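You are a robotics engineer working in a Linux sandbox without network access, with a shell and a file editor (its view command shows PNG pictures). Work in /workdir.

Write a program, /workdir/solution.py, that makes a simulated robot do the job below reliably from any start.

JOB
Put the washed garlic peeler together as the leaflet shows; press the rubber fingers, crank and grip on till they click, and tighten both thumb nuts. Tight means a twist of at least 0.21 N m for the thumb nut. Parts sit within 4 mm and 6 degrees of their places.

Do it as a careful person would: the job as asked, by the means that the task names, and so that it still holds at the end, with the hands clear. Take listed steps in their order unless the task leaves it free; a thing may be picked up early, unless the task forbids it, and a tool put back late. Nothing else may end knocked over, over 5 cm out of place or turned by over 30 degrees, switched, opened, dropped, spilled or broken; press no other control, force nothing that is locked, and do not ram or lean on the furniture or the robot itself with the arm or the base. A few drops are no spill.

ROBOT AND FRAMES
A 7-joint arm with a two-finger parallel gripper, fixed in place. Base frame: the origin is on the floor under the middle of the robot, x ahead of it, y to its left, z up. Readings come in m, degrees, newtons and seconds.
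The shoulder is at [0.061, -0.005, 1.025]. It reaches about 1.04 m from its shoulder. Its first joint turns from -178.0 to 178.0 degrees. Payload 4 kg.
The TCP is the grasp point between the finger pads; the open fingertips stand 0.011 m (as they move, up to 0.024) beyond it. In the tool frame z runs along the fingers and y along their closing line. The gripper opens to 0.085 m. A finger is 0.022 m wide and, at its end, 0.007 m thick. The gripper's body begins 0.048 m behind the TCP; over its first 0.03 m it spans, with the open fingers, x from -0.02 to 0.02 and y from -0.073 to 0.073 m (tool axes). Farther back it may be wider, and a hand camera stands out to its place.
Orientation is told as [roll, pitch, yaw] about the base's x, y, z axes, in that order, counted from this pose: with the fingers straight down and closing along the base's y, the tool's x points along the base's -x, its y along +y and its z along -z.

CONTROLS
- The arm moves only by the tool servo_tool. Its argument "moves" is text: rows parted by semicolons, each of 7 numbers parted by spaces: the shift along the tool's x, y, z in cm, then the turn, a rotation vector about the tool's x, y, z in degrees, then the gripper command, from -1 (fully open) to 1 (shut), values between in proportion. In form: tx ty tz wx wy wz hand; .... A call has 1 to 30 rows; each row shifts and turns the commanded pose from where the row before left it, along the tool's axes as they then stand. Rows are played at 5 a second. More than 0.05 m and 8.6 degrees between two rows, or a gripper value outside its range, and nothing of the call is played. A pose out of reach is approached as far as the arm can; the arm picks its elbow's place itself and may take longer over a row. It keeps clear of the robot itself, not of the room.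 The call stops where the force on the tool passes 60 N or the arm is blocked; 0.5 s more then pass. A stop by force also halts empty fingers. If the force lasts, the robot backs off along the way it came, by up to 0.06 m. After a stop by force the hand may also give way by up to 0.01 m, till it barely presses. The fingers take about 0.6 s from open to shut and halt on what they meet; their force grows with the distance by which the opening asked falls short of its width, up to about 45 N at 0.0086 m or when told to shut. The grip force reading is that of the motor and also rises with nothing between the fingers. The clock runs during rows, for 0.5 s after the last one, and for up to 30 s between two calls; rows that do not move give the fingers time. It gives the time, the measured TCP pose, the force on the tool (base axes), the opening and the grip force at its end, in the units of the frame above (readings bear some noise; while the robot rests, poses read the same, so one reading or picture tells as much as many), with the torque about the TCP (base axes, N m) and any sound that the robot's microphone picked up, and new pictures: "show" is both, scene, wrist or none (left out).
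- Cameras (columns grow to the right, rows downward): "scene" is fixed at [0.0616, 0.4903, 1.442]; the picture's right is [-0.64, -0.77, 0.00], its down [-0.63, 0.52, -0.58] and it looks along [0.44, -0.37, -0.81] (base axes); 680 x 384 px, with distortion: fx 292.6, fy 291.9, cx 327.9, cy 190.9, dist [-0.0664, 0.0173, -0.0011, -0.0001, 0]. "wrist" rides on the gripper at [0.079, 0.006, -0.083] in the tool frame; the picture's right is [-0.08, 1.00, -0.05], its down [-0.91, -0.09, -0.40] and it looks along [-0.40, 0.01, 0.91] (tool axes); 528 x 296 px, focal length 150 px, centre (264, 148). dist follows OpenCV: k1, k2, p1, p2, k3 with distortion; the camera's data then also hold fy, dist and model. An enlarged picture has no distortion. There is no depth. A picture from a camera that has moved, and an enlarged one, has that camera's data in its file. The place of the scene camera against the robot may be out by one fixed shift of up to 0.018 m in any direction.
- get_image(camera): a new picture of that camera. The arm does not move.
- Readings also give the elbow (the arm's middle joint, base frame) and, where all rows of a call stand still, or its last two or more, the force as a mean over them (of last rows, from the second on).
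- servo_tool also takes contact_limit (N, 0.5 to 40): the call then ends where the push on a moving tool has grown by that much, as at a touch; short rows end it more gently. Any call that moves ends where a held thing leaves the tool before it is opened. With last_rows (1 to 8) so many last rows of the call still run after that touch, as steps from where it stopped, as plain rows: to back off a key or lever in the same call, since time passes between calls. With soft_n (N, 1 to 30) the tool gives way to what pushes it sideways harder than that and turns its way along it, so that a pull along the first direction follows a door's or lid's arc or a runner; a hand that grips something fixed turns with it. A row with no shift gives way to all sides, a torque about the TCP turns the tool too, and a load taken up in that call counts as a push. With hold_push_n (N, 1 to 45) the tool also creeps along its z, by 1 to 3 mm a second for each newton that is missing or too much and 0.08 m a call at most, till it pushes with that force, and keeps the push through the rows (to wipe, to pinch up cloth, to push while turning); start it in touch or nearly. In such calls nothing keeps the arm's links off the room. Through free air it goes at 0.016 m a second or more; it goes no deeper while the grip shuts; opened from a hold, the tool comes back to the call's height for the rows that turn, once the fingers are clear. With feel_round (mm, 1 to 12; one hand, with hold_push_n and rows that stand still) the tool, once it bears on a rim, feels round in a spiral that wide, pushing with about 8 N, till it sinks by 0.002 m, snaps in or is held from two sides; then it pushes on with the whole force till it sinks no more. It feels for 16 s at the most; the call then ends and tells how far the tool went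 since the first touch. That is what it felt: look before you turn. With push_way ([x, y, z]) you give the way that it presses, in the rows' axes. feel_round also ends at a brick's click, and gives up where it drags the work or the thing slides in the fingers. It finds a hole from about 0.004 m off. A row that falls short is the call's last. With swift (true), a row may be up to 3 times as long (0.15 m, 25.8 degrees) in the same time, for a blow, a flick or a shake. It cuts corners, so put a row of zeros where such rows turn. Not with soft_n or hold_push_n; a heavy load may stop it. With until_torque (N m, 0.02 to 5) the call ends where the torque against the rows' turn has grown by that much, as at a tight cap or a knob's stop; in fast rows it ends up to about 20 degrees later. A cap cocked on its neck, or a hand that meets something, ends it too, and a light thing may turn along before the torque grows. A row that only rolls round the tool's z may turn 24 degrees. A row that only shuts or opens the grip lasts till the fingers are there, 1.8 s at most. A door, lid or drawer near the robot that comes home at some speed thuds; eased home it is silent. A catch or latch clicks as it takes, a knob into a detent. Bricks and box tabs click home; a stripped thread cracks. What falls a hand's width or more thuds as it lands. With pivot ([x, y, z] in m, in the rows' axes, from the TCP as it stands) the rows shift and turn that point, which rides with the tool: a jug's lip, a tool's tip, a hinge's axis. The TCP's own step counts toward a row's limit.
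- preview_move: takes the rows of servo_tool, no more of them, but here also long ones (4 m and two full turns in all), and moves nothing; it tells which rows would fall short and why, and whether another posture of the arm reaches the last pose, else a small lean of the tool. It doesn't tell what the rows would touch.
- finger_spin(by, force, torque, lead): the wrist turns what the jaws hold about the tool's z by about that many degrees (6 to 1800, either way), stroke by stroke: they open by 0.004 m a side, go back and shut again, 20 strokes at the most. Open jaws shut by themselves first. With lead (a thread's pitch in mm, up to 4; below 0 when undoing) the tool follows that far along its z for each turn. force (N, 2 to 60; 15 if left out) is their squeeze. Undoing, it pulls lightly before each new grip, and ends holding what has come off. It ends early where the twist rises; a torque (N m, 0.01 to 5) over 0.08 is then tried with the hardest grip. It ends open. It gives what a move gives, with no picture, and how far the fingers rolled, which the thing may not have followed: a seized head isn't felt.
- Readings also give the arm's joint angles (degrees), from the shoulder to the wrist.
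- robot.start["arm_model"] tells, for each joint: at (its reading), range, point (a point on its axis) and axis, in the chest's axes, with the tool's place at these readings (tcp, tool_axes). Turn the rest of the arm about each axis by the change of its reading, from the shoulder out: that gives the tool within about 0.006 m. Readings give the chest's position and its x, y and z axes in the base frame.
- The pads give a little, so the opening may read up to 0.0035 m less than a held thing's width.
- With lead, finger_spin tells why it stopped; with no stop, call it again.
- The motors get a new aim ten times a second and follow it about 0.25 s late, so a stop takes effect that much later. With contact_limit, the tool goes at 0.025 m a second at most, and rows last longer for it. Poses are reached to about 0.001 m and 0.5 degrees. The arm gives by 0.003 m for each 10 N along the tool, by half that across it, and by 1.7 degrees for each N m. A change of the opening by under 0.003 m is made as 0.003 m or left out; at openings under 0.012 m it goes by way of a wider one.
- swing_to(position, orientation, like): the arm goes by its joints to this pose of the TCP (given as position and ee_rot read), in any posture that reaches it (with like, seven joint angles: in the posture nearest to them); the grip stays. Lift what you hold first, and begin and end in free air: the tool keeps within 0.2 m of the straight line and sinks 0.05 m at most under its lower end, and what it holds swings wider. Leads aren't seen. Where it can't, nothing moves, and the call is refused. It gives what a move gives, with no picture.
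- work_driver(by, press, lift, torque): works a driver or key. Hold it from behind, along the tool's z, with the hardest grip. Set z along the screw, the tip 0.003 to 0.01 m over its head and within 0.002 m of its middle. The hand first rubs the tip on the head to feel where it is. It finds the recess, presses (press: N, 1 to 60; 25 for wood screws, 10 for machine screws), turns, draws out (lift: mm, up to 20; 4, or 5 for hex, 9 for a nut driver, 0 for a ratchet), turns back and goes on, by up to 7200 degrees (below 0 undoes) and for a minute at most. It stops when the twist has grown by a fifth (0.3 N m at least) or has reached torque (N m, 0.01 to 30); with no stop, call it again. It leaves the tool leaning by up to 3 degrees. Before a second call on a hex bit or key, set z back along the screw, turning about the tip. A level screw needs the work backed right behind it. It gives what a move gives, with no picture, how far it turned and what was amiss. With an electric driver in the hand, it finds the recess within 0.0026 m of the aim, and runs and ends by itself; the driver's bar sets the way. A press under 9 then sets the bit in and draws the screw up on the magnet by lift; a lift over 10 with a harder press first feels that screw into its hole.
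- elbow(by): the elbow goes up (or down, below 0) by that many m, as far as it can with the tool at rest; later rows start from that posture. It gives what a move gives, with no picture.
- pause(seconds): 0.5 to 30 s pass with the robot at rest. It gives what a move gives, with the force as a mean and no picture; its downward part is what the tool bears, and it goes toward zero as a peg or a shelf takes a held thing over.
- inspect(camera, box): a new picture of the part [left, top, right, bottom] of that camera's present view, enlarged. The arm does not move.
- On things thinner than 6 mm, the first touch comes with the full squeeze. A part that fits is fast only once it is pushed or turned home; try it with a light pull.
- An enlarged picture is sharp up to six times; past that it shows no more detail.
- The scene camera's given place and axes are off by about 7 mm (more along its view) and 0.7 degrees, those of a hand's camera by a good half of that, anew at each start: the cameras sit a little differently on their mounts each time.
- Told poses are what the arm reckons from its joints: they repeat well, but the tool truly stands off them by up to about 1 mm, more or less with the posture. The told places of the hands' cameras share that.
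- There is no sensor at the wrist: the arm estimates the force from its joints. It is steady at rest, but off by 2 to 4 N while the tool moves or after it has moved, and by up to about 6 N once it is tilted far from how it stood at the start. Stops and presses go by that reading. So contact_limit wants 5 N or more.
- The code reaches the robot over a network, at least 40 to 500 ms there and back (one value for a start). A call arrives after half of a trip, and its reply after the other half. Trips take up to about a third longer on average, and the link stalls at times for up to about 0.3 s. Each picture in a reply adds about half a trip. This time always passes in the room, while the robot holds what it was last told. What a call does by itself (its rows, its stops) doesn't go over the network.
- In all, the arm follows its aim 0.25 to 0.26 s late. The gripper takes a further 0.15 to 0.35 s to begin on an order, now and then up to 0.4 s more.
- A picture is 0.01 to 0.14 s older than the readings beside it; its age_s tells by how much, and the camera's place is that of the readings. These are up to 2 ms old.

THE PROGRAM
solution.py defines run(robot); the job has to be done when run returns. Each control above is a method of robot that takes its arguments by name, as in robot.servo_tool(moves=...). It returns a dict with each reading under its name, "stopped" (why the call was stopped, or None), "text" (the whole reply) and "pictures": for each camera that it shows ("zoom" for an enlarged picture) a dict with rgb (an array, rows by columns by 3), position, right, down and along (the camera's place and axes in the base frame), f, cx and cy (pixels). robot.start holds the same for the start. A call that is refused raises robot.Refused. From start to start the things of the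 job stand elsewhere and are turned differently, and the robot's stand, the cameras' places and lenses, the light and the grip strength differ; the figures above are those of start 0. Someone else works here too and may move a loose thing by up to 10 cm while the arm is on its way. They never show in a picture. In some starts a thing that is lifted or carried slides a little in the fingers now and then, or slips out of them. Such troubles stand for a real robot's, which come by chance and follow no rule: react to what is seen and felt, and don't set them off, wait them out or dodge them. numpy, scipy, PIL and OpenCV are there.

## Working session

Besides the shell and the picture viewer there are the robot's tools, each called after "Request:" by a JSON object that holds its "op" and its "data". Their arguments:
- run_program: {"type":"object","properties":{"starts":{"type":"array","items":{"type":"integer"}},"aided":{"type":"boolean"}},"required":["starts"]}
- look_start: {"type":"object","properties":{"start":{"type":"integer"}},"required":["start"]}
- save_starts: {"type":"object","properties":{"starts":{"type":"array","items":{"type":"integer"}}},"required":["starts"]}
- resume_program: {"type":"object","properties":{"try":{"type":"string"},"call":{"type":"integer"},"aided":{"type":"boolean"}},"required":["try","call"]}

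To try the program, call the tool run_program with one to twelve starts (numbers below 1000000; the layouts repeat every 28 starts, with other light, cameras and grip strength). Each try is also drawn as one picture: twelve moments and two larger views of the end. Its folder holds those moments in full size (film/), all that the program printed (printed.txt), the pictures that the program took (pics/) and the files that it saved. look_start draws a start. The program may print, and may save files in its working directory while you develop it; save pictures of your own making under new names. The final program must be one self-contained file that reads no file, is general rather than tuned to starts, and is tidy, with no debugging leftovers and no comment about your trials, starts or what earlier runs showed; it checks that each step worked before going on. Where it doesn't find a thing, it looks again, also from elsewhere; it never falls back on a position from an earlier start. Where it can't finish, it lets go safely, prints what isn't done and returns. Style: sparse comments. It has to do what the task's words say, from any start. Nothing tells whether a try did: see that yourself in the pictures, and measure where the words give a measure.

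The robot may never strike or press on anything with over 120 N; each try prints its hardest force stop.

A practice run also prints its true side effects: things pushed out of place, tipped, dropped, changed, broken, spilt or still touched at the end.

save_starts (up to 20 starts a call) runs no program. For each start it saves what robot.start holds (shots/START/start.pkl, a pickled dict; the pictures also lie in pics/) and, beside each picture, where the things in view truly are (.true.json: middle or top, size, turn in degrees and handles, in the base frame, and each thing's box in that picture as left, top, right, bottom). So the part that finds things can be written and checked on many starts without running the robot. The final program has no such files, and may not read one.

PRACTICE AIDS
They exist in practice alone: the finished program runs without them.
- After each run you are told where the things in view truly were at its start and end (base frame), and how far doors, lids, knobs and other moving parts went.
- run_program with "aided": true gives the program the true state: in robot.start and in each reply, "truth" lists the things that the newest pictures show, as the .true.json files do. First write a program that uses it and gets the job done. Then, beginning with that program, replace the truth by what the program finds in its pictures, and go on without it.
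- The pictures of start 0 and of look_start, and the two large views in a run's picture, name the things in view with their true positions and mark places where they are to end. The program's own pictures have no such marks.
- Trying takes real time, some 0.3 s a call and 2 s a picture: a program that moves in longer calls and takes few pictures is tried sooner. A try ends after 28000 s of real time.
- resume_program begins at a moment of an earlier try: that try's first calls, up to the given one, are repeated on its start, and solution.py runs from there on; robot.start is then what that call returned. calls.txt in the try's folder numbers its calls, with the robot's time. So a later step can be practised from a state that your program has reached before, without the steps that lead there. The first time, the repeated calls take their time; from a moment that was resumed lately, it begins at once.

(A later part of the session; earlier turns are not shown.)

```bash
cd /workdir && cat src/50_eyes.py src/55_find.py
```

```text
# ---------------------------------------------------------------- the hand and its camera

def hand_boxes(width):
    """The gripper as boxes (x, y and z ranges in the tool frame); the two pads come first."""
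    y, tip = width / MM / 2, fingertip(width) / MM
    halves = [[(-11, 11), (y, y + 7), (tip - 38, tip)],
              [(-8, 8), (y + 7, y + 14), (tip - 38, tip - 6)],
              [(-18, 18), (y + 1, y + 15), (tip - 56, tip - 38)],
              [(-14, 14), (y + 7, y + 31), (-48, tip - 50)],
              [(-20, 20), (0, 58 + 0.36 * y), (-80, -46)]]
    boxes = [[x, sorted(np.multiply(span, side)), z] for x, span, z in halves for side in (1, -1)]
    return MM * np.array(boxes + [[(-38, 38), (-55, 55), (-110, -78)], [(-53, 95), (-25, 25), (-125, -80)],
                                  [(-47, 78), (-47, 47), (-190, -110)], [(-48, 48), (-48, 48), (-330, -190)]])


def corners(boxes):
    return np.array([[x, y, z] for xs, ys, zs in boxes for x in xs for y in ys for z in zs])


def lowest(boxes, tool):
    return tool.p[2] + (boxes * tool.R[2][:, None]).min(2).sum(1).min()


def gaps(boxes, tool, cloud, far=0.025):
    """For each box, how far it stays from the nearest point."""
    points = tool.inv @ cloud[cloud[:, 2] > lowest(boxes, tool) - far]
    for k in 1, 0, 2:
        points = points[(points[:, k] > boxes[:, k].min() - far) & (points[:, k] < boxes[:, k].max() + far)]
    out = np.maximum(0, np.maximum(boxes[..., 0] - points[:, None], points[:, None] - boxes[..., 1]))
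    return np.sqrt(np.einsum("ijk,ijk->ij", out, out).min(0, initial=far ** 2))


def roofed(boxes, tool, cloud):
    """Whether one of the points is in the way when the boxes come straight down to this pose."""
    for box in boxes:
        reach = tool @ corners([box])
        near = cloud[cloud[:, 2] > reach[:, 2].min()]
        for k in 0, 1:
            near = near[(near[:, k] > reach[:, k].min()) & (near[:, k] < reach[:, k].max())]
        t = ((tool.inv @ near)[..., None] - box) / (tool.R[2][:, None] + 1e-9)
        if np.any(t.max(2).min(1) > np.maximum(0, t.min(2).max(1))):
            return True
    return False


@cache
def jaws_kind(millimetres):
    boxes = hand_boxes(millimetres * MM)[:10] + [-1.2 * MM, 1.2 * MM]
    return Kind("jaws", BLACK, [Prism(rectangle(*x, *y), *z) for x, y, z in boxes])


def pad_solids(width):
    """The two pads with their rounded ends, in the frame PAD_FRAME of the tool."""
    y, tip = width / MM / 2 + 0.14, fingertip(width) / MM
    corner = level(np.linspace(0, 90, 7))[:, :2] * 5 + [6, tip - 5]
    outline = np.r_[[[11, tip - 37]], corner, (corner * [-1, 1])[::-1], [[-11, tip - 37]]]
    return [Prism(outline, y, y + 6.55, scale=MM), Prism(outline, -y - 6.55, -y, scale=MM)]


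PAD_FRAME = Pose(np.zeros(3), np.c_[X, Z, -Y])


def find_plate(view, table):
    """The green base plate's rough pose, or None."""
    r, g, b = cv2.GaussianBlur(view.rgb, (0, 0), 0.8).transpose(2, 0, 1)
    green = (g - r) / (r + g + b + 30) * (g > 0.9 * b)
    best, pose = 0.6, None
    for limit in 0.0, 0.03, 0.07, 0.12:
        for border in cv2.findContours(np.uint8(green > limit), cv2.RETR_LIST, cv2.CHAIN_APPROX_NONE)[0]:
            if len(border) < 40:
                continue
            points = np.float32(view.on_plane(border[:, 0], table + PLATE_EDGE * MM)[:, :2])
            middle, sides, angle = cv2.minAreaRect(points)
            short, long = np.sort(sides) + 1e-6
            score = cv2.contourArea(points) / short / long - abs(np.log(long / 0.19)) - abs(np.log(short / 0.134))
            if score > best:
                best, pose = score, upright([*middle, table], angle + 90 * (sides[1] > sides[0]))
    return pose


def calibrate(plate_views, pad_views, base):
    """Fits the camera's seat on the hand, the plate's pose and the size of the parts, all together."""
    def unpack(x):
        return Pose(x[:3] * MM, turn(x[3:6])), upright(base.p + x[6:9] * MM, base.yaw + x[9]), (0.96 + x[10] / 100) * MM

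    def misses(x):
        error, pose, scale = unpack(x)
        out = []
        for view, points, normals, found, _ in seen:
            places = view.tool @ (PAD_FRAME @ points) if view in pad_views else pose @ (points * scale)
            out.append(np.sum(normals * (view.project(places, view.told @ error) - found), 1))
        return np.concatenate(out)

    x = np.zeros(11)
    for stage, (slide, reach) in enumerate([(60, 14), (20, 8), (0, 4), (0, 2), (20, 5), (8, 3), (0, 2.5), (0, 2)]):
        error, pose, scale = unpack(x)
        seen = []
        for view in plate_views + pad_views * (stage >= 4):
            view.camera = view.told @ error
            if view in pad_views:
                line = contour(view, pad_solids(view.width), view.tool @ PAD_FRAME, blockers=None)
                _, along, across = line.points.T - [[0], [fingertip(view.width)], [0]]
                line = line[line.outer & (along > -30 * MM) & ((abs(across) < view.width / 2 + 2 * MM) | (along > -9 * MM))]
                points = line.points
            else:
                line = contour(view, [Prism(PLATE, 0, PLATE_EDGE, scale=scale)], pose, spacing=5)
                line = line[line.outer & (line.points[:, 2] > 0.99 * PLATE_EDGE * scale)]
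                points = line.points / scale
            if len(line) < 20:
                continue
            if slide:
                line.pixels += best_shift(view, line, slide)[0]
            offset, weight = find_edges(view, line, reach)
            seen.append((view, points, line.normals, line.pixels + line.normals * offset[:, None], weight))
        if len(seen) < 3:
            raise Trouble("the base isn't seen well enough")
        x = solve(misses, x, np.concatenate([s[-1] for s in seen]), reach / 2, [0.05] * 3 + [3] * 3 + [1e-3] * 5)
    return *unpack(x), np.mean(abs(misses(x)) < 1)


class Eyes:
    def __init__(self, robot, arm):
        self.robot, self.arm = robot, arm
        self.lens = View(robot.start["pictures"]["wrist"])
        self.mount, self.error = arm.first_pose.inv @ self.lens.told, upright([0, 0, 0])

    def with_hand(self, view, tool):
        view.tool, view.width = tool, self.arm.width
        view.hand = [Thing(jaws_kind(round(view.width / MM)), tool)]
        return view

    def imagine(self, tool):
        """What the camera would cover with the tool at this pose."""
        view = copy(self.lens)
        view.camera = tool @ self.mount @ self.error
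        return self.with_hand(view, tool)

    def zoom(self, box):
        reply = self.robot.inspect(camera="wrist", box=[int(v) for v in box])
        view = View(reply["pictures"]["zoom"], self.error)
        return self.with_hand(view, view.told @ self.mount.inv)

    def overview(self):
        return self.zoom(np.tile(self.lens.size, 2) * [0.197, 0, 0.803, 0.61])

    def look(self, points, margin=0.012):
        view = self.imagine(self.arm.pose)
        pixels, pad = view.project(points), margin / view.pixel_size(points.mean(0))
        low = np.clip(pixels.min(0) - pad, 0, view.size - 30)
        return self.zoom([*low, *np.clip(pixels.max(0) + pad + 1, low + 30, view.size)])


# ---------------------------------------------------------------- finding things

CELL = 2 * MM
SMALL, BIG = 0.03, 0.047


def correlate(image, kernel):
    return cv2.filter2D(image, -1, np.float32(kernel), borderType=cv2.BORDER_CONSTANT)


def plainness(view, line, size):
    blur = 0.5 if size > 0.9 * MM else 1.0 if size > 0.35 * MM else 1.6
    return agreement(view, line, np.zeros((1, 2)), blur)[0] if len(line) else np.zeros(0)


def socket_sign(view, thing, blockers):
    """Up to 1 if a finger's socket shows as the dark spot that it should be, down to -1 if it doesn't."""
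    facing = unit(thing.middle - view.camera.p) @ thing.pose.axis
    rings = thing.pose @ np.array([ring(0 * Z, 1.5 * MM), ring(0 * Z, 6 * MM)])
    if view.pixel_size(thing.middle) > MM or view.sees(np.concatenate(rings), blockers).mean() < 0.9:
        return 0
    hole, rim = np.percentile(view.sample(view.rgb, view.project(rings)).sum(-1), 20, axis=1) + 6
    return np.clip((0.8 - hole / rim) / 0.25, -1, 1) * np.clip((facing - 0.2) / 0.4, 0, 1)


def turn_on_shaft(view, things, blockers):
    """How the rotor with its fingers, or the crank, has turned since it was last seen."""
    first, *others = things
    telling = replace(first, kind=replace(first.kind, solids=first.kind.solids[1:]))
    size = view.pixel_size(first.pose.p)

    def support(angle):
        line = outline(view, [thing.carried(about(first.pose.p, angle)) for thing in [telling, *others]], blockers)
        return plainness(view, line, size).sum() / (len(line) + 20)

    rough = max(np.arange(-30, 30, 1.5), key=support)
    angles = rough + np.arange(0, 360, first.kind.period)
    return about(first.pose.p, max(angles, key=lambda angle: support(angle) - 0.02 * (angle != rough)))


@cache
def stencils(kind, tip):
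    """How the resting part looks from above: its outline's height and, by yaw, its edges and its fill."""
    points = kind.resting(turn(X * tip)) @ np.concatenate([s.surface(0.7 * MM) for s in kind.solids])
    half = 2 * int(norm(points[:, :2]).max() / CELL) + 14
    tops = np.zeros((2 * half + 1,) * 2, np.float32)
    np.maximum.at(tops, tuple(np.round(points[:, 1::-1] / MM).astype(int).T + half), points[:, 2] + 1e-6)
    shape = ndimage.binary_closing(tops > 0)
    result = []
    for yaw in spread(0, 180, min(24, 0.6 / kind.radius)) if tip or kind.period >= 180 else [0]:
        turned = cv2.warpAffine(np.float32(shape), cv2.getRotationMatrix2D((half, half), -yaw, 1), shape.shape)
        fill = cv2.GaussianBlur(turned, (0, 0), 1.2)[::2, ::2]
        dy, dx = np.gradient(fill)
        edge = np.hypot(dx, dy) + 1e-9
        around = ndimage.binary_dilation(fill > 0.5, iterations=5) & (fill < 0.02)
        result.append((yaw, (dx * dx - dy * dy) / edge / edge.sum(), 2 * dx * dy / edge / edge.sum(),
                       fill / fill.sum() - around / around.sum()))
    return np.median(tops[shape ^ ndimage.binary_erosion(shape)]), result


def openness(views, thing, blockers):
    """1 if some picture would show most of the thing, and less the more of it is hidden in all of them."""
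    shares = [view.sees(thing.points[::7], blockers).mean() for view in views]
    view = views[np.argmax(shares)]
    line = outline(view, [thing])
    return min(1, 0.45 + max(shares) * view.sees(line.points[line.outer], blockers).sum() / (line.outer.sum() + 1))


def attitudes(thing):
    """Yields poses in the thing's place that cover the ways in which it may have come to rest."""
    kind, bottom = thing.kind, thing.points[:, 2].min()
    step = 30 if kind.radius < BIG or kind.clear else 12
    for tilt in range(0, max(48, *kind.tips) + 1, step):
        count = 2 * round(170 / step * np.sin(np.radians(tilt))) or 1
        for side, half in product(np.linspace(0, 360, count, endpoint=False), range(1 + (kind.period == 360))):
            R = turn(Z * (thing.pose.yaw + 180 * half)) @ turn(level(side) * tilt)
            if not kind.period or R[:, 0] @ level(thing.pose.yaw + 180 * half) > 0.8:
                yield kind.resting(R).moved(np.r_[thing.middle[:2], bottom])


class Finder:
    """Finds and judges parts by their edges, and by their colour in the light that falls on the table."""

    def __init__(self, views, base):
        ring = base.p + level(np.arange(0, 360, 3.0)) * np.array([0.13, 0.15, 0.17])[:, None, None]
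        rgb = [view.sample(view.rgb, view.project(ring))[view.shows(view.project(ring))] for view in views]
        self.cast = np.median(hues_of(np.concatenate(rgb)), 0) - WOOD[0]

    def likeness(self, hues, colour):
        mean, stray = np.float32(colour)
        mean += self.cast * (1 if colour is WOOD else np.array([0.5, 0.7, 0.25]))
        off = (hues - mean) / stray
        return 1 / (1 + (np.einsum("...k,...k", off, off) / 5) ** 2)

    def rate(self, views, thing, blockers=(), on_table=False):
        """From 0 to 1, how plainly the pictures show the thing where it is said to be."""
        points = thing.points[::1 + len(thing.kind.points) // 150]
        scores, weights = [], []
        for view in views:
            seen = view.sees(points, blockers)
            line = outline(view, [thing], blockers) if seen.any() else []
            if len(line) < 8:
                continue
            size = view.pixel_size(thing.middle)
            score = max(0, np.average(plainness(view, line, size), weights=0.4 + line.outer))
            inside = hues_of(view.sample(view.rgb, view.project(points[seen])[None]))
            score *= min(1, 0.3 + 0.3 * thing.kind.clear + self.likeness(inside, thing.kind.colour).mean())
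            if thing.kind.name == "finger":
                score *= 1 + 0.2 * socket_sign(view, thing, blockers)
            if on_table and line.outer.any():
                outside = view.sample(view.rgb, (line.pixels + line.normals * 9 * MM / size)[None, line.outer])
                score *= min(1, 0.4 + 1.5 * self.likeness(hues_of(outside), WOOD).mean())
            scores.append(score)
            weights.append(seen.mean() ** 2 / size)
        return np.average(scores, weights=weights) if scores else 0

    def candidates(self, views, kinds, area, z, blockers=(), every_way=False, on_table=True):
        """The likeliest places of such parts on a level surface, best first."""
        cells = grid(area.min(0), area.max(0), CELL, z)
        masks = [np.kron(view.sees(cells[::4, ::4].reshape(-1, 3) + Z * 0.01, blockers).reshape(cells[::4, ::4].shape[:2]),
                         np.ones((4, 4), np.float32))[:len(cells), :cells.shape[1]] for view in views]
        found = []
        for kind, tip in [(k, t) for k in kinds for t in k.tips[:None if every_way else 1]]:
            height, shapes = stencils(kind, tip)
            layers, weight = np.zeros((*cells.shape[:2], 4), np.float32), np.full(cells.shape[:2], 0.5, np.float32)
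            for view, mask in zip(views, masks):
                rgb, shown = view.from_above(cells[0, 0] + Z * height, CELL, mask.shape)
                like, wood = (self.likeness(hues_of(rgb), colour) for colour in (kind.colour, WOOD))
                layers += (mask * shown)[..., None] * np.dstack([edge_field(tones_of(rgb), 0.035), like * (1 - wood ** 2), wood])
                weight += mask * shown
            *layers, wood = (layers / weight[..., None]).transpose(2, 0, 1)
            best, yaws = np.full_like(wood, -1), np.zeros_like(wood)
            for yaw, *kernels in shapes:
                score = sum(correlate(layer, kernel) for layer, kernel in zip(layers, kernels))
                yaws[score > best] = yaw
                best = np.maximum(best, score)
            if on_table:
                best *= np.minimum(1, 4 * cv2.blur(wood, (len(shapes[0][1]) + 10,) * 2))
            for _ in range(kind.count + 2 + 3 // len(kinds)):
                peak = np.unravel_index(best.argmax(), best.shape)
                thing = Thing(kind, upright(cells[peak], yaws[peak]) @ kind.resting(turn(X * tip)))
                cv2.circle(best, tuple(map(int, peak[::-1])), int(kind.radius / CELL) // 2 + 6, -1, -1)
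                found.append(self.settle(views, thing, blockers, on_table=on_table))
        return sorted(found, key=lambda thing: -thing.score)

    def settle(self, views, thing, blockers=(), slide=0.0, on_table=True):
        """Fits a resting thing to the pictures, both ways round if it has two ends."""
        views = [view for view in views if view.shows(view.project(thing.middle), -20)]
        play = [10, 10, 0.3 if on_table else 0.6, 0, 0.5 * thing.lying, 15 * bool(thing.lying or thing.kind.period)]

        def fitted(start, slide):
            frame = upright(start.middle, heading(start.pose.axis))
            result = start.carried(fit(views, [start], frame, play, slide, blockers))
            return replace(result, score=self.rate(views, result, blockers, on_table))

        thing = fitted(thing, slide)
        if thing.lying or thing.kind.period == 360:
            other = fitted(thing.turned(180), min(slide, 4 * MM))
            if other.score > thing.score + 0.05 * (thing.sure and thing.kind.period > 0):
                return other
        return thing

    def resolve(self, views, thing, blockers, table):
        """Fits a thing that may lie any way up, and on anything, to pictures from several sides."""
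        def fitted(start, slide):
            result = start.carried(fit(views, [start], upright(start.middle), [15, 15, 25, 20, 20, 20], slide, blockers))
            sunk = max(0, table - 2 * MM - result.points[:, 2].min())
            return replace(result, score=self.rate(views, result, blockers) * openness(views, result, blockers) - sunk / 0.025)

        found = sorted((fitted(replace(thing, pose=pose), 0.02) for pose in attitudes(thing)), key=lambda t: -t.score)
        chance = np.random.default_rng(0)
        for k in range(24):
            rough = found[k % 4]
            jolt = Pose(rough.middle + chance.normal(size=3) * MM, turn(chance.normal(size=3) * 0.2 / rough.kind.radius))
            found[k % 4] = max(rough, fitted(rough.carried(jolt @ upright(-rough.middle)), 6 * MM), key=lambda t: t.score)
        return max(found, key=lambda t: t.score)

    def leaflet(self, views, shoulder, bearing, table):
        """The leaning board: paper within its edges and table beside them."""
        lean = Pose(np.zeros(3), turn(X * 60))
        hues = [hues_of(view.rgb) for view in views]
        papers = [self.likeness(h, PAPER) - self.likeness(h, WOOD) for h in hues]
        run = np.linspace(0.04, 0.96, 8)[:, None]
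        edge = lean @ np.r_[(run - 0.5) * X, run * Y * 0.4 - X / 2, run * Y * 0.4 + X / 2]
        out = lean @ np.repeat([-Y, -X, X], len(run), 0)

        def scores(guesses, gap):
            x, y, yaw, width = guesses.T[..., None, None]
            total, count = 0, 30
            local = np.concatenate([edge * width - out * gap, edge * width + out * gap], 1)
            along, back = level(yaw[..., 0]), level(yaw[..., 0] + 90)
            points = x * X + y * Y + local[..., :1] * along + local[..., 1:2] * back + (local[..., 2:] + table) * Z
            for view, paper in zip(views, papers):
                pixels = view.project(points)
                inner, outer = np.split(view.sample(paper, pixels), 2, 1)
                shown = np.logical_and(*np.split(view.shows(pixels), 2, 1))
                total, count = total + ((inner - outer) * shown).sum(1), count + shown.sum(1)
            return total / count

        r, a, yaw = (v.ravel() for v in np.meshgrid(np.arange(0.45, 1.0, 0.025), bearing + np.arange(-50, 50, 2.5),
                                                    np.arange(-60, 61, 8)))
        guesses = np.c_[(shoulder + level(a) * r[:, None])[:, :2], a + yaw - 90, np.full_like(r, 0.42)]
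        chance = np.random.default_rng(0)
        for gap in 0.025, 0.02, 0.014, 0.01, 0.007, 0.005, 0.004:
            best = guesses[np.argsort(-scores(guesses, gap))[:20]]
            guesses = np.repeat(best, 60, 0) + chance.normal(size=(1200, 4)) * [0.5, 0.5, 130, 0.5] * gap
            guesses[:, 3] = np.clip(guesses[:, 3], 0.36, 0.48)
        x, y, yaw, width = best[0]
        return Thing(leaflet_kind(width), upright([x, y, table], yaw) @ lean, scores(best[:1], 0.006)[0])


def overlap(a, b):
    """Whether two things claim the same place; a small one may well lie on or in a big one."""
    small, big = sorted([a.kind.radius, b.kind.radius])
    return norm((a.middle - b.middle)[:2]) < 0.7 * max(big, 20 * MM) and (small > SMALL or big < BIG)
```

```bash
cd /workdir && cat src/60_bench.py src/70_plan.py
```

```text
# ---------------------------------------------------------------- what lies where

WORK_DEPTH = 0.283  # rough guess of the table's depth under the shoulder, good only for aiming the first pictures
LOOKOUT = 0.36
SUSPECT, SEEN, PLAIN, CERTAIN = 0.12, 0.42, 0.56, 0.7


class Bench:
    """Knows what lies where, keeps that up to date by looking, and moves the hand clear of it."""

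    def __init__(self, robot):
        self.robot, self.arm = robot, Arm(robot)
        self.eyes = Eyes(robot, self.arm)
        self.table = self.arm.shoulder[2] - WORK_DEPTH
        self.loose, self.built, self.boards, self.mistakes, self.due = [], [], [], [], []
        self.held = None

    def others(self, *things):
        return [other for other in self.loose + self.built + self.boards if other not in things]

    def cloud(self, *without):
        return np.concatenate([np.zeros((0, 3)), *(thing.points for thing in self.others(*without))])

    def part(self, name):
        return next(thing for thing in self.built if thing.kind.name == name)

    def missing(self):
        have = [thing.kind for thing in [*self.loose, *self.built, self.held] if thing]
        return [kind for kind in self.kinds.values() if have.count(kind) < kind.count]

    def travel(self, goal):
        """Up, across and down; a long way leads over all loose things, as they may have been moved."""
        arm, cloud, boxes = self.arm, self.cloud(), hand_boxes(max(self.arm.width, self.arm.opening))
        if self.held:
            boxes = np.r_[boxes, [np.c_[self.held.points.min(0), self.held.points.max(0)]]]
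        else:
            arm.untangle(arm.bearing(goal.p), self.table + LOOKOUT)
        floor = self.table
        if norm((goal.p - arm.pose.p)[:2]) > 0.13:
            floor = max((thing.points[:, 2].max() for thing in self.loose), default=self.table + 0.035)
        if not self.built:
            floor = np.inf
        for height in self.table + np.arange(0.06, LOOKOUT + 0.01, 0.02):
            poses = map(arm.eased, arm.crossing(goal, height)) if height > floor else [None]
            if all(q and lowest(boxes, q) > floor + 0.02 and gaps(boxes, q, cloud).min() > 0.018 for q in poses):
                break
        way = arm.crossing(goal, height)
        for _ in range(2):
            stop = arm.glide(*arm.crossing(goal, height))
            arm.lift_elbow()
            if not stop and arm.pose.p[2] > goal.p[2] + 2 * MM:
                stop = arm.glide(goal, step=0.02)
            if stop != "out of reach":
                break
        if stop and "left the tool" not in stop:
            arm.retrace(way)
        if stop:
            raise (OutOfReach if stop == "out of reach" else Trouble)(f"the arm was stopped on its way: {stop}")

    def lookout(self, bearing, radius, lean=0, height=LOOKOUT):
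        bearing = np.clip(bearing, -FARTHEST_LEFT, FARTHEST_LEFT + 12)
        place = np.r_[(self.arm.shoulder + level(bearing) * radius)[:2], self.table + height]
        tool, cloud = Pose(place, turn(Z * bearing) @ turn(-Y * lean) @ pointing_down(0)), self.cloud()
        while roofed(hand_boxes(WIDEST) + [-0.02, 0.02], self.arm.eased(tool), cloud):
            tool = tool.moved(Z * 0.02)
        with suppress(OutOfReach):
            self.travel(tool)

    def tour(self, bearing, spread=1.0):
        """Stops at places from which the whole table is seen."""
        side = spread * (1 if wrap(self.arm.bearing(self.arm.pose.p) - bearing) < 0 else -1)
        for radius, angle, lean in (0.35, -42, 0), (0.35, 0, 0), (0.35, 42, 0), (0.55, 28, 20), (0.55, 0, 20), (0.55, -28, 20):
            yield self.lookout(bearing + angle * side, radius, lean)

    def spot_base(self):
        for bearing in None, 0, 50, -50, 100, -100:
            if bearing is not None:
                self.lookout(bearing, 0.45, 15)
            for camera in "scene", "wrist":
                base = find_plate(View(self.robot.get_image(camera=camera)["pictures"][camera]), self.table)
                if base and norm(base.p - self.arm.shoulder) < 1:
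                    return base
        raise Trouble("the base isn't found")

    def get_bearings(self):
        """Calibrates the camera on the base and the jaws, which gives the table's height too, and finds all things."""
        self.eyes.error = upright([0, 0, 0])
        base, eyes = self.spot_base(), self.eyes
        bearing = self.arm.bearing(base.p)
        views, plates, pads = [], [], []
        for _ in self.tour(bearing):
            views.append(eyes.overview())
            plates.append(eyes.look(ring(base.p, 0.14)))
        guesses = [guess for guess in (find_plate(view, self.table) for view in views) if guess] or [base]
        base = min(guesses, key=lambda a: sum(norm(a.p - b.p) for b in guesses))
        for spin, self.arm.opening in (-120, WIDEST), (0, 0.05), (120, 0.018):
            self.travel(Pose(base.p + Z * 0.18, pointing_down(bearing + spin)))
            plates.append(eyes.look(ring(base.p, 0.13)))
            pads.append(eyes.look(self.arm.pose @ corners(hand_boxes(self.arm.width)[:2]), 0.006))
        eyes.error, base, self.scale, quality = calibrate(plates, pads, base)
        if quality < 0.7:
            raise Trouble("the pictures of the base don't agree")
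        for view in views:
            view.camera = view.told @ eyes.error
        self.table, self.kinds, self.finder = base.p[2], make_kinds(self.scale), Finder(views, base)
        self.built = [Thing(self.kinds["base"], base)]
        self.take_stock(views)
        self.known_table = cv2.convexHull(np.float32([thing.middle[:2] for thing in self.loose + self.built]))

    def whole_table(self):
        bearings = self.arm.bearing(self.part("base").middle) + np.arange(-70, 71, 10)
        return np.concatenate([self.arm.shoulder + level(bearings) * radius for radius in (0.15, 0.97)])

    def take_stock(self, views):
        leaflet = self.finder.leaflet(views, self.arm.shoulder, self.arm.bearing(self.part("base").middle), self.table)
        self.boards, self.loose = [leaflet] * int(leaflet.score > 0.5), []
        self.collect(views, self.whole_table(), every_way=False)
        for thing in self.loose:
            thing.sure = True
        self.collect(views, self.whole_table())

    def suspects(self, views, area, least, every_way=True, decks=()):
        """Yields what may be missing parts on that area of the table, on the decks or on their seat; the likeliest first."""
        def worth(thing):
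            taken = self.loose + [t for t in self.built if t.kind.radius < SMALL and t.middle[2] > thing.points[:, 2].min()]
            doubts = sum(1 + 9 * (t.kind is thing.kind or t.kind.radius < SMALL) for t in taken if overlap(t, thing))
            doubts += sum(t.kind is thing.kind and overlap(t, thing) for t in self.mistakes)
            return thing.score * 0.5 ** doubts * (0.17 < norm((thing.middle - self.arm.shoulder)[:2]) < 1)

        missing, others, found = self.missing(), self.others(), []
        raised = [(ring(t.middle, t.kind.radius), t.pose.p[2] + t.kind.deck) for t in decks if t.kind.deck]
        for area, z in [(area, self.table), *raised] if missing else ():
            found += self.finder.candidates(views, missing, area, z, others, every_way, on_table=z == self.table)
        found += [self.finder.settle(views, t, others, 4 * MM, on_table=False) for t in self.due if decks and t.kind in missing]
        for thing in found if decks else ():
            thing.score *= thing.score > least and openness(views, thing, others) ** 2
        while found and worth(thing := max(found, key=worth)) > least:
            found = [t for t in found if not (t.kind is thing.kind and overlap(t, thing))]
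            if thing.kind in self.missing():
                yield thing

    def collect(self, views, area, every_way=True):
        for thing in self.suspects(views, area, SEEN, every_way):
            self.loose.append(thing)

    def forget_moved(self, views, things):
        for thing in things:
            others = self.others(thing)
            good = [view for view in views if view.sees(thing.points[::9], others).mean() > 0.7]
            if good and self.finder.rate(good, thing, others) < 0.3:
                self.loose.remove(thing)

    def review(self, place):
        """Checks from where the hand is that things round a place still lie there; finds those that were moved."""
        views = [self.eyes.look(ring(place, 0.17))]
        self.forget_moved(views, [thing for thing in self.loose if norm(thing.middle - place) < 0.17 + thing.kind.radius])
        self.collect(views, ring(place, 0.25))

    def views_round(self, place, span):
        bearing, radius = self.arm.bearing(place), norm((place - self.arm.shoulder)[:2])
        views = []
        for side in -1, 1:
            self.lookout(bearing + side * 6 / radius, np.clip(radius - 0.1, 0.33, 0.6), 20 * (radius > 0.4))
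            views.append(self.eyes.look(ring(np.r_[place[:2], self.table], span)))
        return views

    def hunting_grounds(self, place):
        """Yields pictures and their area: round a place, then on and round the peeler, then of the whole table."""
        base = self.part("base").middle
        if norm((place - base)[:2]) > 0.15:
            yield self.views_round(place, 0.2), ring(place, 0.3)
        views = self.views_round(base, 0.17)
        self.follow_rotor(views[0])
        yield views, ring(base, 0.3)
        for spread in 1.3, 0.7:
            yield [self.eyes.overview() for _ in self.tour(self.arm.bearing(base), spread)], self.whole_table()

    def search(self, place):
        for views, area in self.hunting_grounds(place):
            self.forget_moved(views, list(self.loose))
            limit = len(self.mistakes) + 2
            for thing in self.suspects(views, area, SUSPECT, decks=self.loose + self.built):
                (self.loose if self.scrutinise(thing) else self.mistakes).append(thing)
                if len(self.mistakes) >= limit:
                    break
            if not self.missing():
                return

    def scrutinise(self, thing):
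        """Looks at a thing from three sides to see just how it lies; tells whether it is there at all."""
        arm, views, others = self.arm, [], self.others(thing)
        bearing, radius = arm.bearing(thing.middle), norm((thing.middle - arm.shoulder)[:2])
        for back, side in (0.03, -0.17), (0.16, 0), (0.03, 0.17):
            offset = level(bearing) * max(0.27, radius - back) + level(bearing + 90) * side
            self.lookout(heading(offset), np.clip(norm(offset), 0.31, 0.72), 18 * (radius > 0.45), 0.21)
            views.append(self.eyes.look(thing.points, 0.03))
        found = self.finder.resolve(views, thing, others, self.table)
        if found.score < PLAIN or any(t.kind is thing.kind and norm(t.middle - found.middle) < 0.01 for t in others):
            return False
        thing.pose, thing.score, thing.sure = self.squared(found), found.score, True
        return True

    def squared(self, thing):
        """Its pose, rounded to one of its usual attitudes and to the table's height where it is near them."""
        off = min((tip - thing.pose.tilt for tip in thing.kind.tips), key=abs)
        if abs(np.radians(off)) * thing.kind.radius < 1.8 * MM:
            thing = thing.carried(about(thing.middle, off, unit(cross(Z, thing.pose.axis))))
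        gap = thing.points[:, 2].min() - self.table
        return thing.pose.moved(-Z * gap * (gap < 2.5 * MM))

    def follow_rotor(self, view):
        """Notes how the rotor has turned, as long as it lies open."""
        group = [thing for thing in self.built if thing.kind.name in ("rotor", "finger")]
        if self.built[-1] in group:
            motion = turn_on_shaft(view, group, self.others(*group))
            for thing in group:
                thing.pose = motion @ thing.pose

    def find_peeler(self):
        """Finds the base anew, with all that stands on it."""
        base = self.part("base")
        found = self.finder.candidates(self.views_round(base.middle, 0.22), [base.kind], ring(base.middle, 0.3), self.table)[0]
        motion = min((found.turned(angle).pose @ base.pose.inv for angle in (0, 180)), key=lambda m: abs(m.yaw))
        if found.score > 0.25 and norm(motion @ base.points - base.points).max() > 4 * MM:
            for thing in self.built:
                thing.pose = upright(motion.p * [1, 1, 0], motion.yaw) @ thing.pose

    def examine(self, thing, least):
        """Corrects a loose thing's pose by a close look; tells whether that shows it plainly enough."""
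        def worth(guess):
            explained = np.log(1 + len(outline(view, [guess], others)))
            return guess.score + 0.12 * explained + 0.015 * guess.pose.axis @ thing.pose.axis

        view, others = self.eyes.look(thing.points), self.others(thing)
        guesses = [thing, thing.upended()] if 180 in thing.kind.tips and not thing.lying else [thing]
        found = max((self.finder.settle([view], guess, others, 8 * MM, on_table=False) for guess in guesses), key=worth)
        if found.score > least:
            thing.pose, thing.score = found.pose, found.score
        return found.score > least

    def free_spots(self, thing):
        """A few bare places on the table within easy reach, with their costs."""
        hull = self.known_table[:, 0]
        cells = grid(hull.min(0), hull.max(0), 0.015, self.table).reshape(-1, 3)
        inside = np.array([cv2.pointPolygonTest(self.known_table, tuple(cell[:2]), True) for cell in cells])
        room = cKDTree(self.cloud(thing)[::3, :2]).query(cells[:, :2], distance_upper_bound=0.2)[0] - thing.kind.radius
        costs = (np.maximum(0, 0.07 - room) / 0.03) ** 2 + np.maximum(0, 0.04 - inside) / 0.04
        costs += ((norm((cells - self.arm.shoulder)[:, :2]) - 0.47) / 0.16) ** 4 + norm(cells - thing.middle) / 0.25
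        costs[(inside < 0) | (room < min(0.012, room[inside >= 0].max()))] = np.inf
        spots = []
        while len(spots) < 4 and np.isfinite(costs.min()):
            spots.append((costs.min(), cells[costs.argmin()]))
            costs[norm(cells - spots[-1][1]) < 0.07] = np.inf
        return spots


# ---------------------------------------------------------------- planning grasps

SLACK = 14 * MM
STEEPEST = 61
PITCHES = {pitch: max(pitch / 30, -pitch / 20) for pitch in (0, 15, -15, 30, -30, 38, -38, 45, -45, 52, -52, 60, -60)}


@dataclass
class Grasp:
    """A tool pose, the width between the jaws there, and the thing's pose in the tool frame.

    The jaws are opened wider by `slack`; they come down from above and go the last `run_in` along the fingers."""
    tool: Pose
    width: float
    hold: Pose
    slack: float = SLACK
    run_in: float = 0

    @property
    def entry(self):
        return self.tool.moved(-self.tool.axis * self.run_in)


def pad_reach(R, way, width):
    """How far the rounded pads stand out from the TCP in that direction."""
    x, _, z = way @ R
    return (fingertip(width) - 5 * MM) * z + 6 * MM * abs(x) + 5 * MM * np.hypot(x, z)


def pads_over(point, R, width):
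    """The tool pose that centres the pads' ends over a point and lets them reach just down to it."""
    p = point - R[:, 2] * (fingertip(width) - 7 * MM)
    return Pose(np.r_[p[:2], point[2] + pad_reach(R, -Z, width)], R)


def foot_of(thing):
    return np.r_[thing.middle[:2], thing.points[:, 2].min() + 1.5 * MM]


def lying_grasps(thing):
    """Across its axis and clear of its lower end, or else from end to end. The jaws straighten a long thing."""
    kind, foot, flat = thing.kind, foot_of(thing), abs(thing.pose.tilt - 90) < 10
    twists = (0, 15, -15) if kind.height > kind.width else (0,)
    for (pitch, cost), twist, quarter in product(PITCHES.items(), twists, range(0, 4, 1 if flat and not kind.period else 2)):
        pose = thing.turned(twist).pose
        handle, along = pose @ kind.handle, level(heading(pose.axis))
        R = pointing_down(heading(along) + 90 * quarter) @ turn(Y * pitch)
        width = kind.height if quarter % 2 else kind.width
        tool = pads_over(np.r_[(foot if quarter % 2 else handle)[:2], max(foot[2], handle[2] - (4 + 5 * flat) * MM)], R, width)
        if quarter % 2 == 0:
            tool = tool.moved(along * ((handle - tool.p) @ pose.axis + pad_reach(R, -pose.axis, width)) / (along @ pose.axis))
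        yield cost / 2 + abs(twist) / 6 + quarter % 2 * 2, Grasp(tool, width, tool.inv @ pose)


def standing_grasps(thing):
    """From all round, leaning as the thing does. An overturned crank is taken by its ends, so that it can be rolled over."""
    kind, overturned = thing.kind, thing.pose.tilt > 90
    slant = Pose(thing.middle, aligning(-Z if overturned else Z, thing.pose.axis)) @ upright(-thing.middle)
    thing = thing.carried(slant.inv)
    pose, foot = thing.pose, foot_of(thing)
    width, yaws = (np.ptp(kind.points[:, 0]), (90, 270)) if overturned and kind.period else (kind.width, range(0, 360, 15))
    for (pitch, cost), yaw in product(PITCHES.items(), yaws):
        R = pointing_down(pose.yaw * bool(kind.period) + yaw) @ turn(Y * pitch)
        points = [foot if overturned else pose @ kind.handle]
        if kind.name == "drum":
            points = [pose.p + Z * kind.handle[2] + R[:, 1] * kind.handle[1] * side for side in (1, -1)]
        for point in points * (abs(pitch) <= 45):
            tool = pads_over(point, R, width)
            x, y, _ = tool.inv @ thing.middle if kind.period == 360 else (0, 0, 0)
            yield cost + (abs(y) + max(x, 0) / 2) / 0.025, Grasp(slant @ tool, width, tool.inv @ pose)


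def grasps(thing):
    """Yields the ways to take a resting thing, with their costs."""
    return lying_grasps(thing) if thing.lying else standing_grasps(thing)


def makeshift_grasps(thing):
    """The usual grasps and, for a small tipped thing, any across it; also with the pads' edges, and from aslant."""
    options = list(grasps(thing))
    for (pitch, cost), yaw in product(PITCHES.items(), range(0, 360, 20)) if thing.lying and thing.kind.radius < SMALL else ():
        R = pointing_down(yaw) @ turn(Y * pitch)
        across = (thing.points - thing.middle) @ R[:, 1]
        tool = pads_over(foot_of(thing) + R[:, 1] * (across.max() + across.min()) / 2, R, np.ptp(across))
        options.append((cost + 6, Grasp(tool, np.ptp(across), tool.inv @ thing.pose)))
    for (cost, grasp), share, run_in in product(options, (0, 0.5, -0.5, 1, -1), (0, 0.045)):
        way = cross(Z, grasp.tool.R[:, 1])
        reach = thing.kind.height / 2 + 3 * MM if abs(way @ thing.pose.axis) > 0.7 else 7 * MM
        pads = grasp.tool @ (Z * (fingertip(grasp.width) - 7 * MM))
        tool = grasp.tool.moved(way * ((thing.middle - pads) @ way + share * reach))
        if not run_in or tool.tilt < 155:
            yield (cost + 2 * abs(share) + 3 * bool(run_in),
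                   Grasp(tool, grasp.width, tool.inv @ grasp.tool @ grasp.hold, SLACK / 3, run_in))


def passes(cloud, a, b, within):
    """Whether the line from a to b comes that near to any of the points."""
    points, way = cloud[cloud[:, 2] > min(a[2], b[2]) - within] - a, b - a
    return (norm(points - np.clip(points @ way / (way @ way), 0, 1)[:, None] * way) < within).any()


class Planner:
    def __init__(self, bench):
        self.bench, self.arm, self.failed = bench, bench.arm, []

    def effort(self, tool):
        strain = max(self.arm.strain(tool), (abs(self.arm.attitude(tool)[3]) - 70) / 95)
        again = sum(norm(tool.p - q.p) < 0.03 and norm(turn_of(tool.R.T @ q.R)) < 20 for q in self.failed)
        return 3 * strain ** 2 + 4 * again if strain < 1 else np.inf

    def room(self, tool, width, cloud, from_above=True):
        """How far each part of the hand stays from the points, or None if it can't get there."""
        boxes = hand_boxes(width)
        boxes[:2, 2, 1] -= 2.5 * MM
        if min(lowest(boxes[:6], tool) + MM, lowest(boxes[6:], tool) - 8 * MM) < self.bench.table:
            return None
        if passes(cloud, self.arm.shoulder, self.arm.shoulder + self.arm.wrist(tool), 0.06):
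            return None
        room = gaps(boxes, tool, cloud)
        return None if room.min() < 1.2 * MM or from_above and roofed(boxes + [-0.6 * MM, 0.6 * MM], tool, cloud) else room

    def crowding(self, tool, width, cloud, from_above=True):
        room = self.room(tool, width, cloud, from_above)
        if room is None:
            return np.inf
        wanted = np.where(np.arange(len(room)) < 6, 10, 20) * MM
        eye = tool @ self.bench.eyes.mount.p
        hidden = passes(cloud, eye, eye + 0.65 * (tool.p - eye), 0.016)
        return 4 * np.sum(np.maximum(0, 1 - room / wanted) ** 2) + 3 * hidden

    def access(self, grasp, cloud):
        """The cost of getting the open jaws round a thing, where they can close on it alone."""
        cost = self.crowding(grasp.tool, grasp.width + grasp.slack, cloud, from_above=not grasp.run_in)
        if np.isfinite(cost):
            ends = (grasp.tool, grasp.width + MM, False), (grasp.entry, grasp.width + grasp.slack, True)
            if any(self.room(tool, width, cloud, above) is None for tool, width, above in ends[:1 + bool(grasp.run_in)]):
                return np.inf
        return cost

    def allows(self, tool, width):
        return np.isfinite(self.crowding(tool, width + 4 * MM, self.bench.cloud()))

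    def destination(self, held, width, goals, cloud, limit=np.inf):
        """The cheapest of the goals for a thing that is held so: its cost and pose."""
        best, options = (np.inf, None), []
        for cost, goal, rise in goals(held):
            tool = goal @ held.pose.inv
            options.append((cost + self.effort(tool.moved(Z * rise)), goal, tool))
        for cost, goal, tool in sorted(options, key=lambda option: option[0]):
            if cost >= min(best[0], limit):
                break
            best = min(best, (cost + self.crowding(tool, width + 8 * MM, cloud), goal), key=lambda option: option[0])
        return best

    def grasp(self, thing, goals):
        """The best grasp with which the thing can also be set down at one of the goals, or None."""
        cloud, own = self.bench.cloud(thing), thing.points[thing.kind.points[:, 2] > thing.kind.handle[2]]
        options = []
        for cost, grasp in grasps(thing):
            if next(goals(Thing(thing.kind, grasp.hold)), None):
                options.append((cost + self.effort(grasp.tool), grasp))
        best, choice, tried = np.inf, None, 0
        for cost, grasp in sorted(options, key=lambda option: option[0]):
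            if cost + 0.1 * tried >= best:
                break
            pads = grasp.tool @ (Z * fingertip(grasp.width))
            beyond = own[norm((own - pads)[:, :2]) > 0.04]
            cost += self.access(grasp, np.r_[cloud, beyond])
            if cost < best:
                cost += self.destination(Thing(thing.kind, grasp.hold), grasp.width, goals, cloud, best - cost)[0]
                tried += 1
            if cost < best:
                best, choice, tried = cost, grasp, 0
        return choice

    def pinch(self, thing):
        """The best makeshift grasp that gets a thing out of a tight place, or None."""
        cloud, best, choice = self.bench.cloud(thing), np.inf, None
        options = [(cost + self.effort(grasp.tool), grasp) for cost, grasp in makeshift_grasps(thing)]
        for cost, grasp in sorted(options, key=lambda option: option[0]):
            if cost < best and (cost := cost + self.access(grasp, cloud)) < best:
                best, choice = cost, grasp
        return choice

    def table_goals(self, thing):
        """Goals on the bare table: upright, or else lying so that it can be stood up next."""
        spots, cloud, yaws = self.bench.free_spots(thing), self.bench.cloud(thing), range(0, 360, 20)
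        standing, lying = [(cost, spot, yaw) for (cost, spot), yaw in product(spots, yaws)], []
        for cost, spot, yaw in standing if thing.pose.tilt > 45 else ():
            giving, taking = (Pose(spot + Z * 0.025, pointing_down(yaw + half) @ turn(Y * 45)) for half in (0, 180))
            if np.isfinite(self.effort(giving)):
                cost = 2 * cost + 7 + self.effort(taking) + self.crowding(taking, thing.kind.width + SLACK, cloud)
                lying.append((cost, spot + Z * max(0, 11 * MM - thing.kind.width / 2), yaw))
        lying = sorted(lying, key=lambda option: option[0])[:20]

        def goals(held):
            axis = held.pose.axis
            for up, places in (axis, standing), (unit(axis * axis[2] - Z), lying * int(abs(axis[2]) < 0.9)):
                lean = between(up, -Z)
                rest = held.kind.resting(aligning(up, Z) @ held.pose.R)
                rest = upright([0, 0, 0], -heading(rest.axis + 1e-3 * rest.R[:, 0])) @ rest
                for cost, spot, yaw in places * int(lean < STEEPEST):
                    yield cost + (lean / 45) ** 2, upright(spot, yaw) @ rest, 0

        return goals
```

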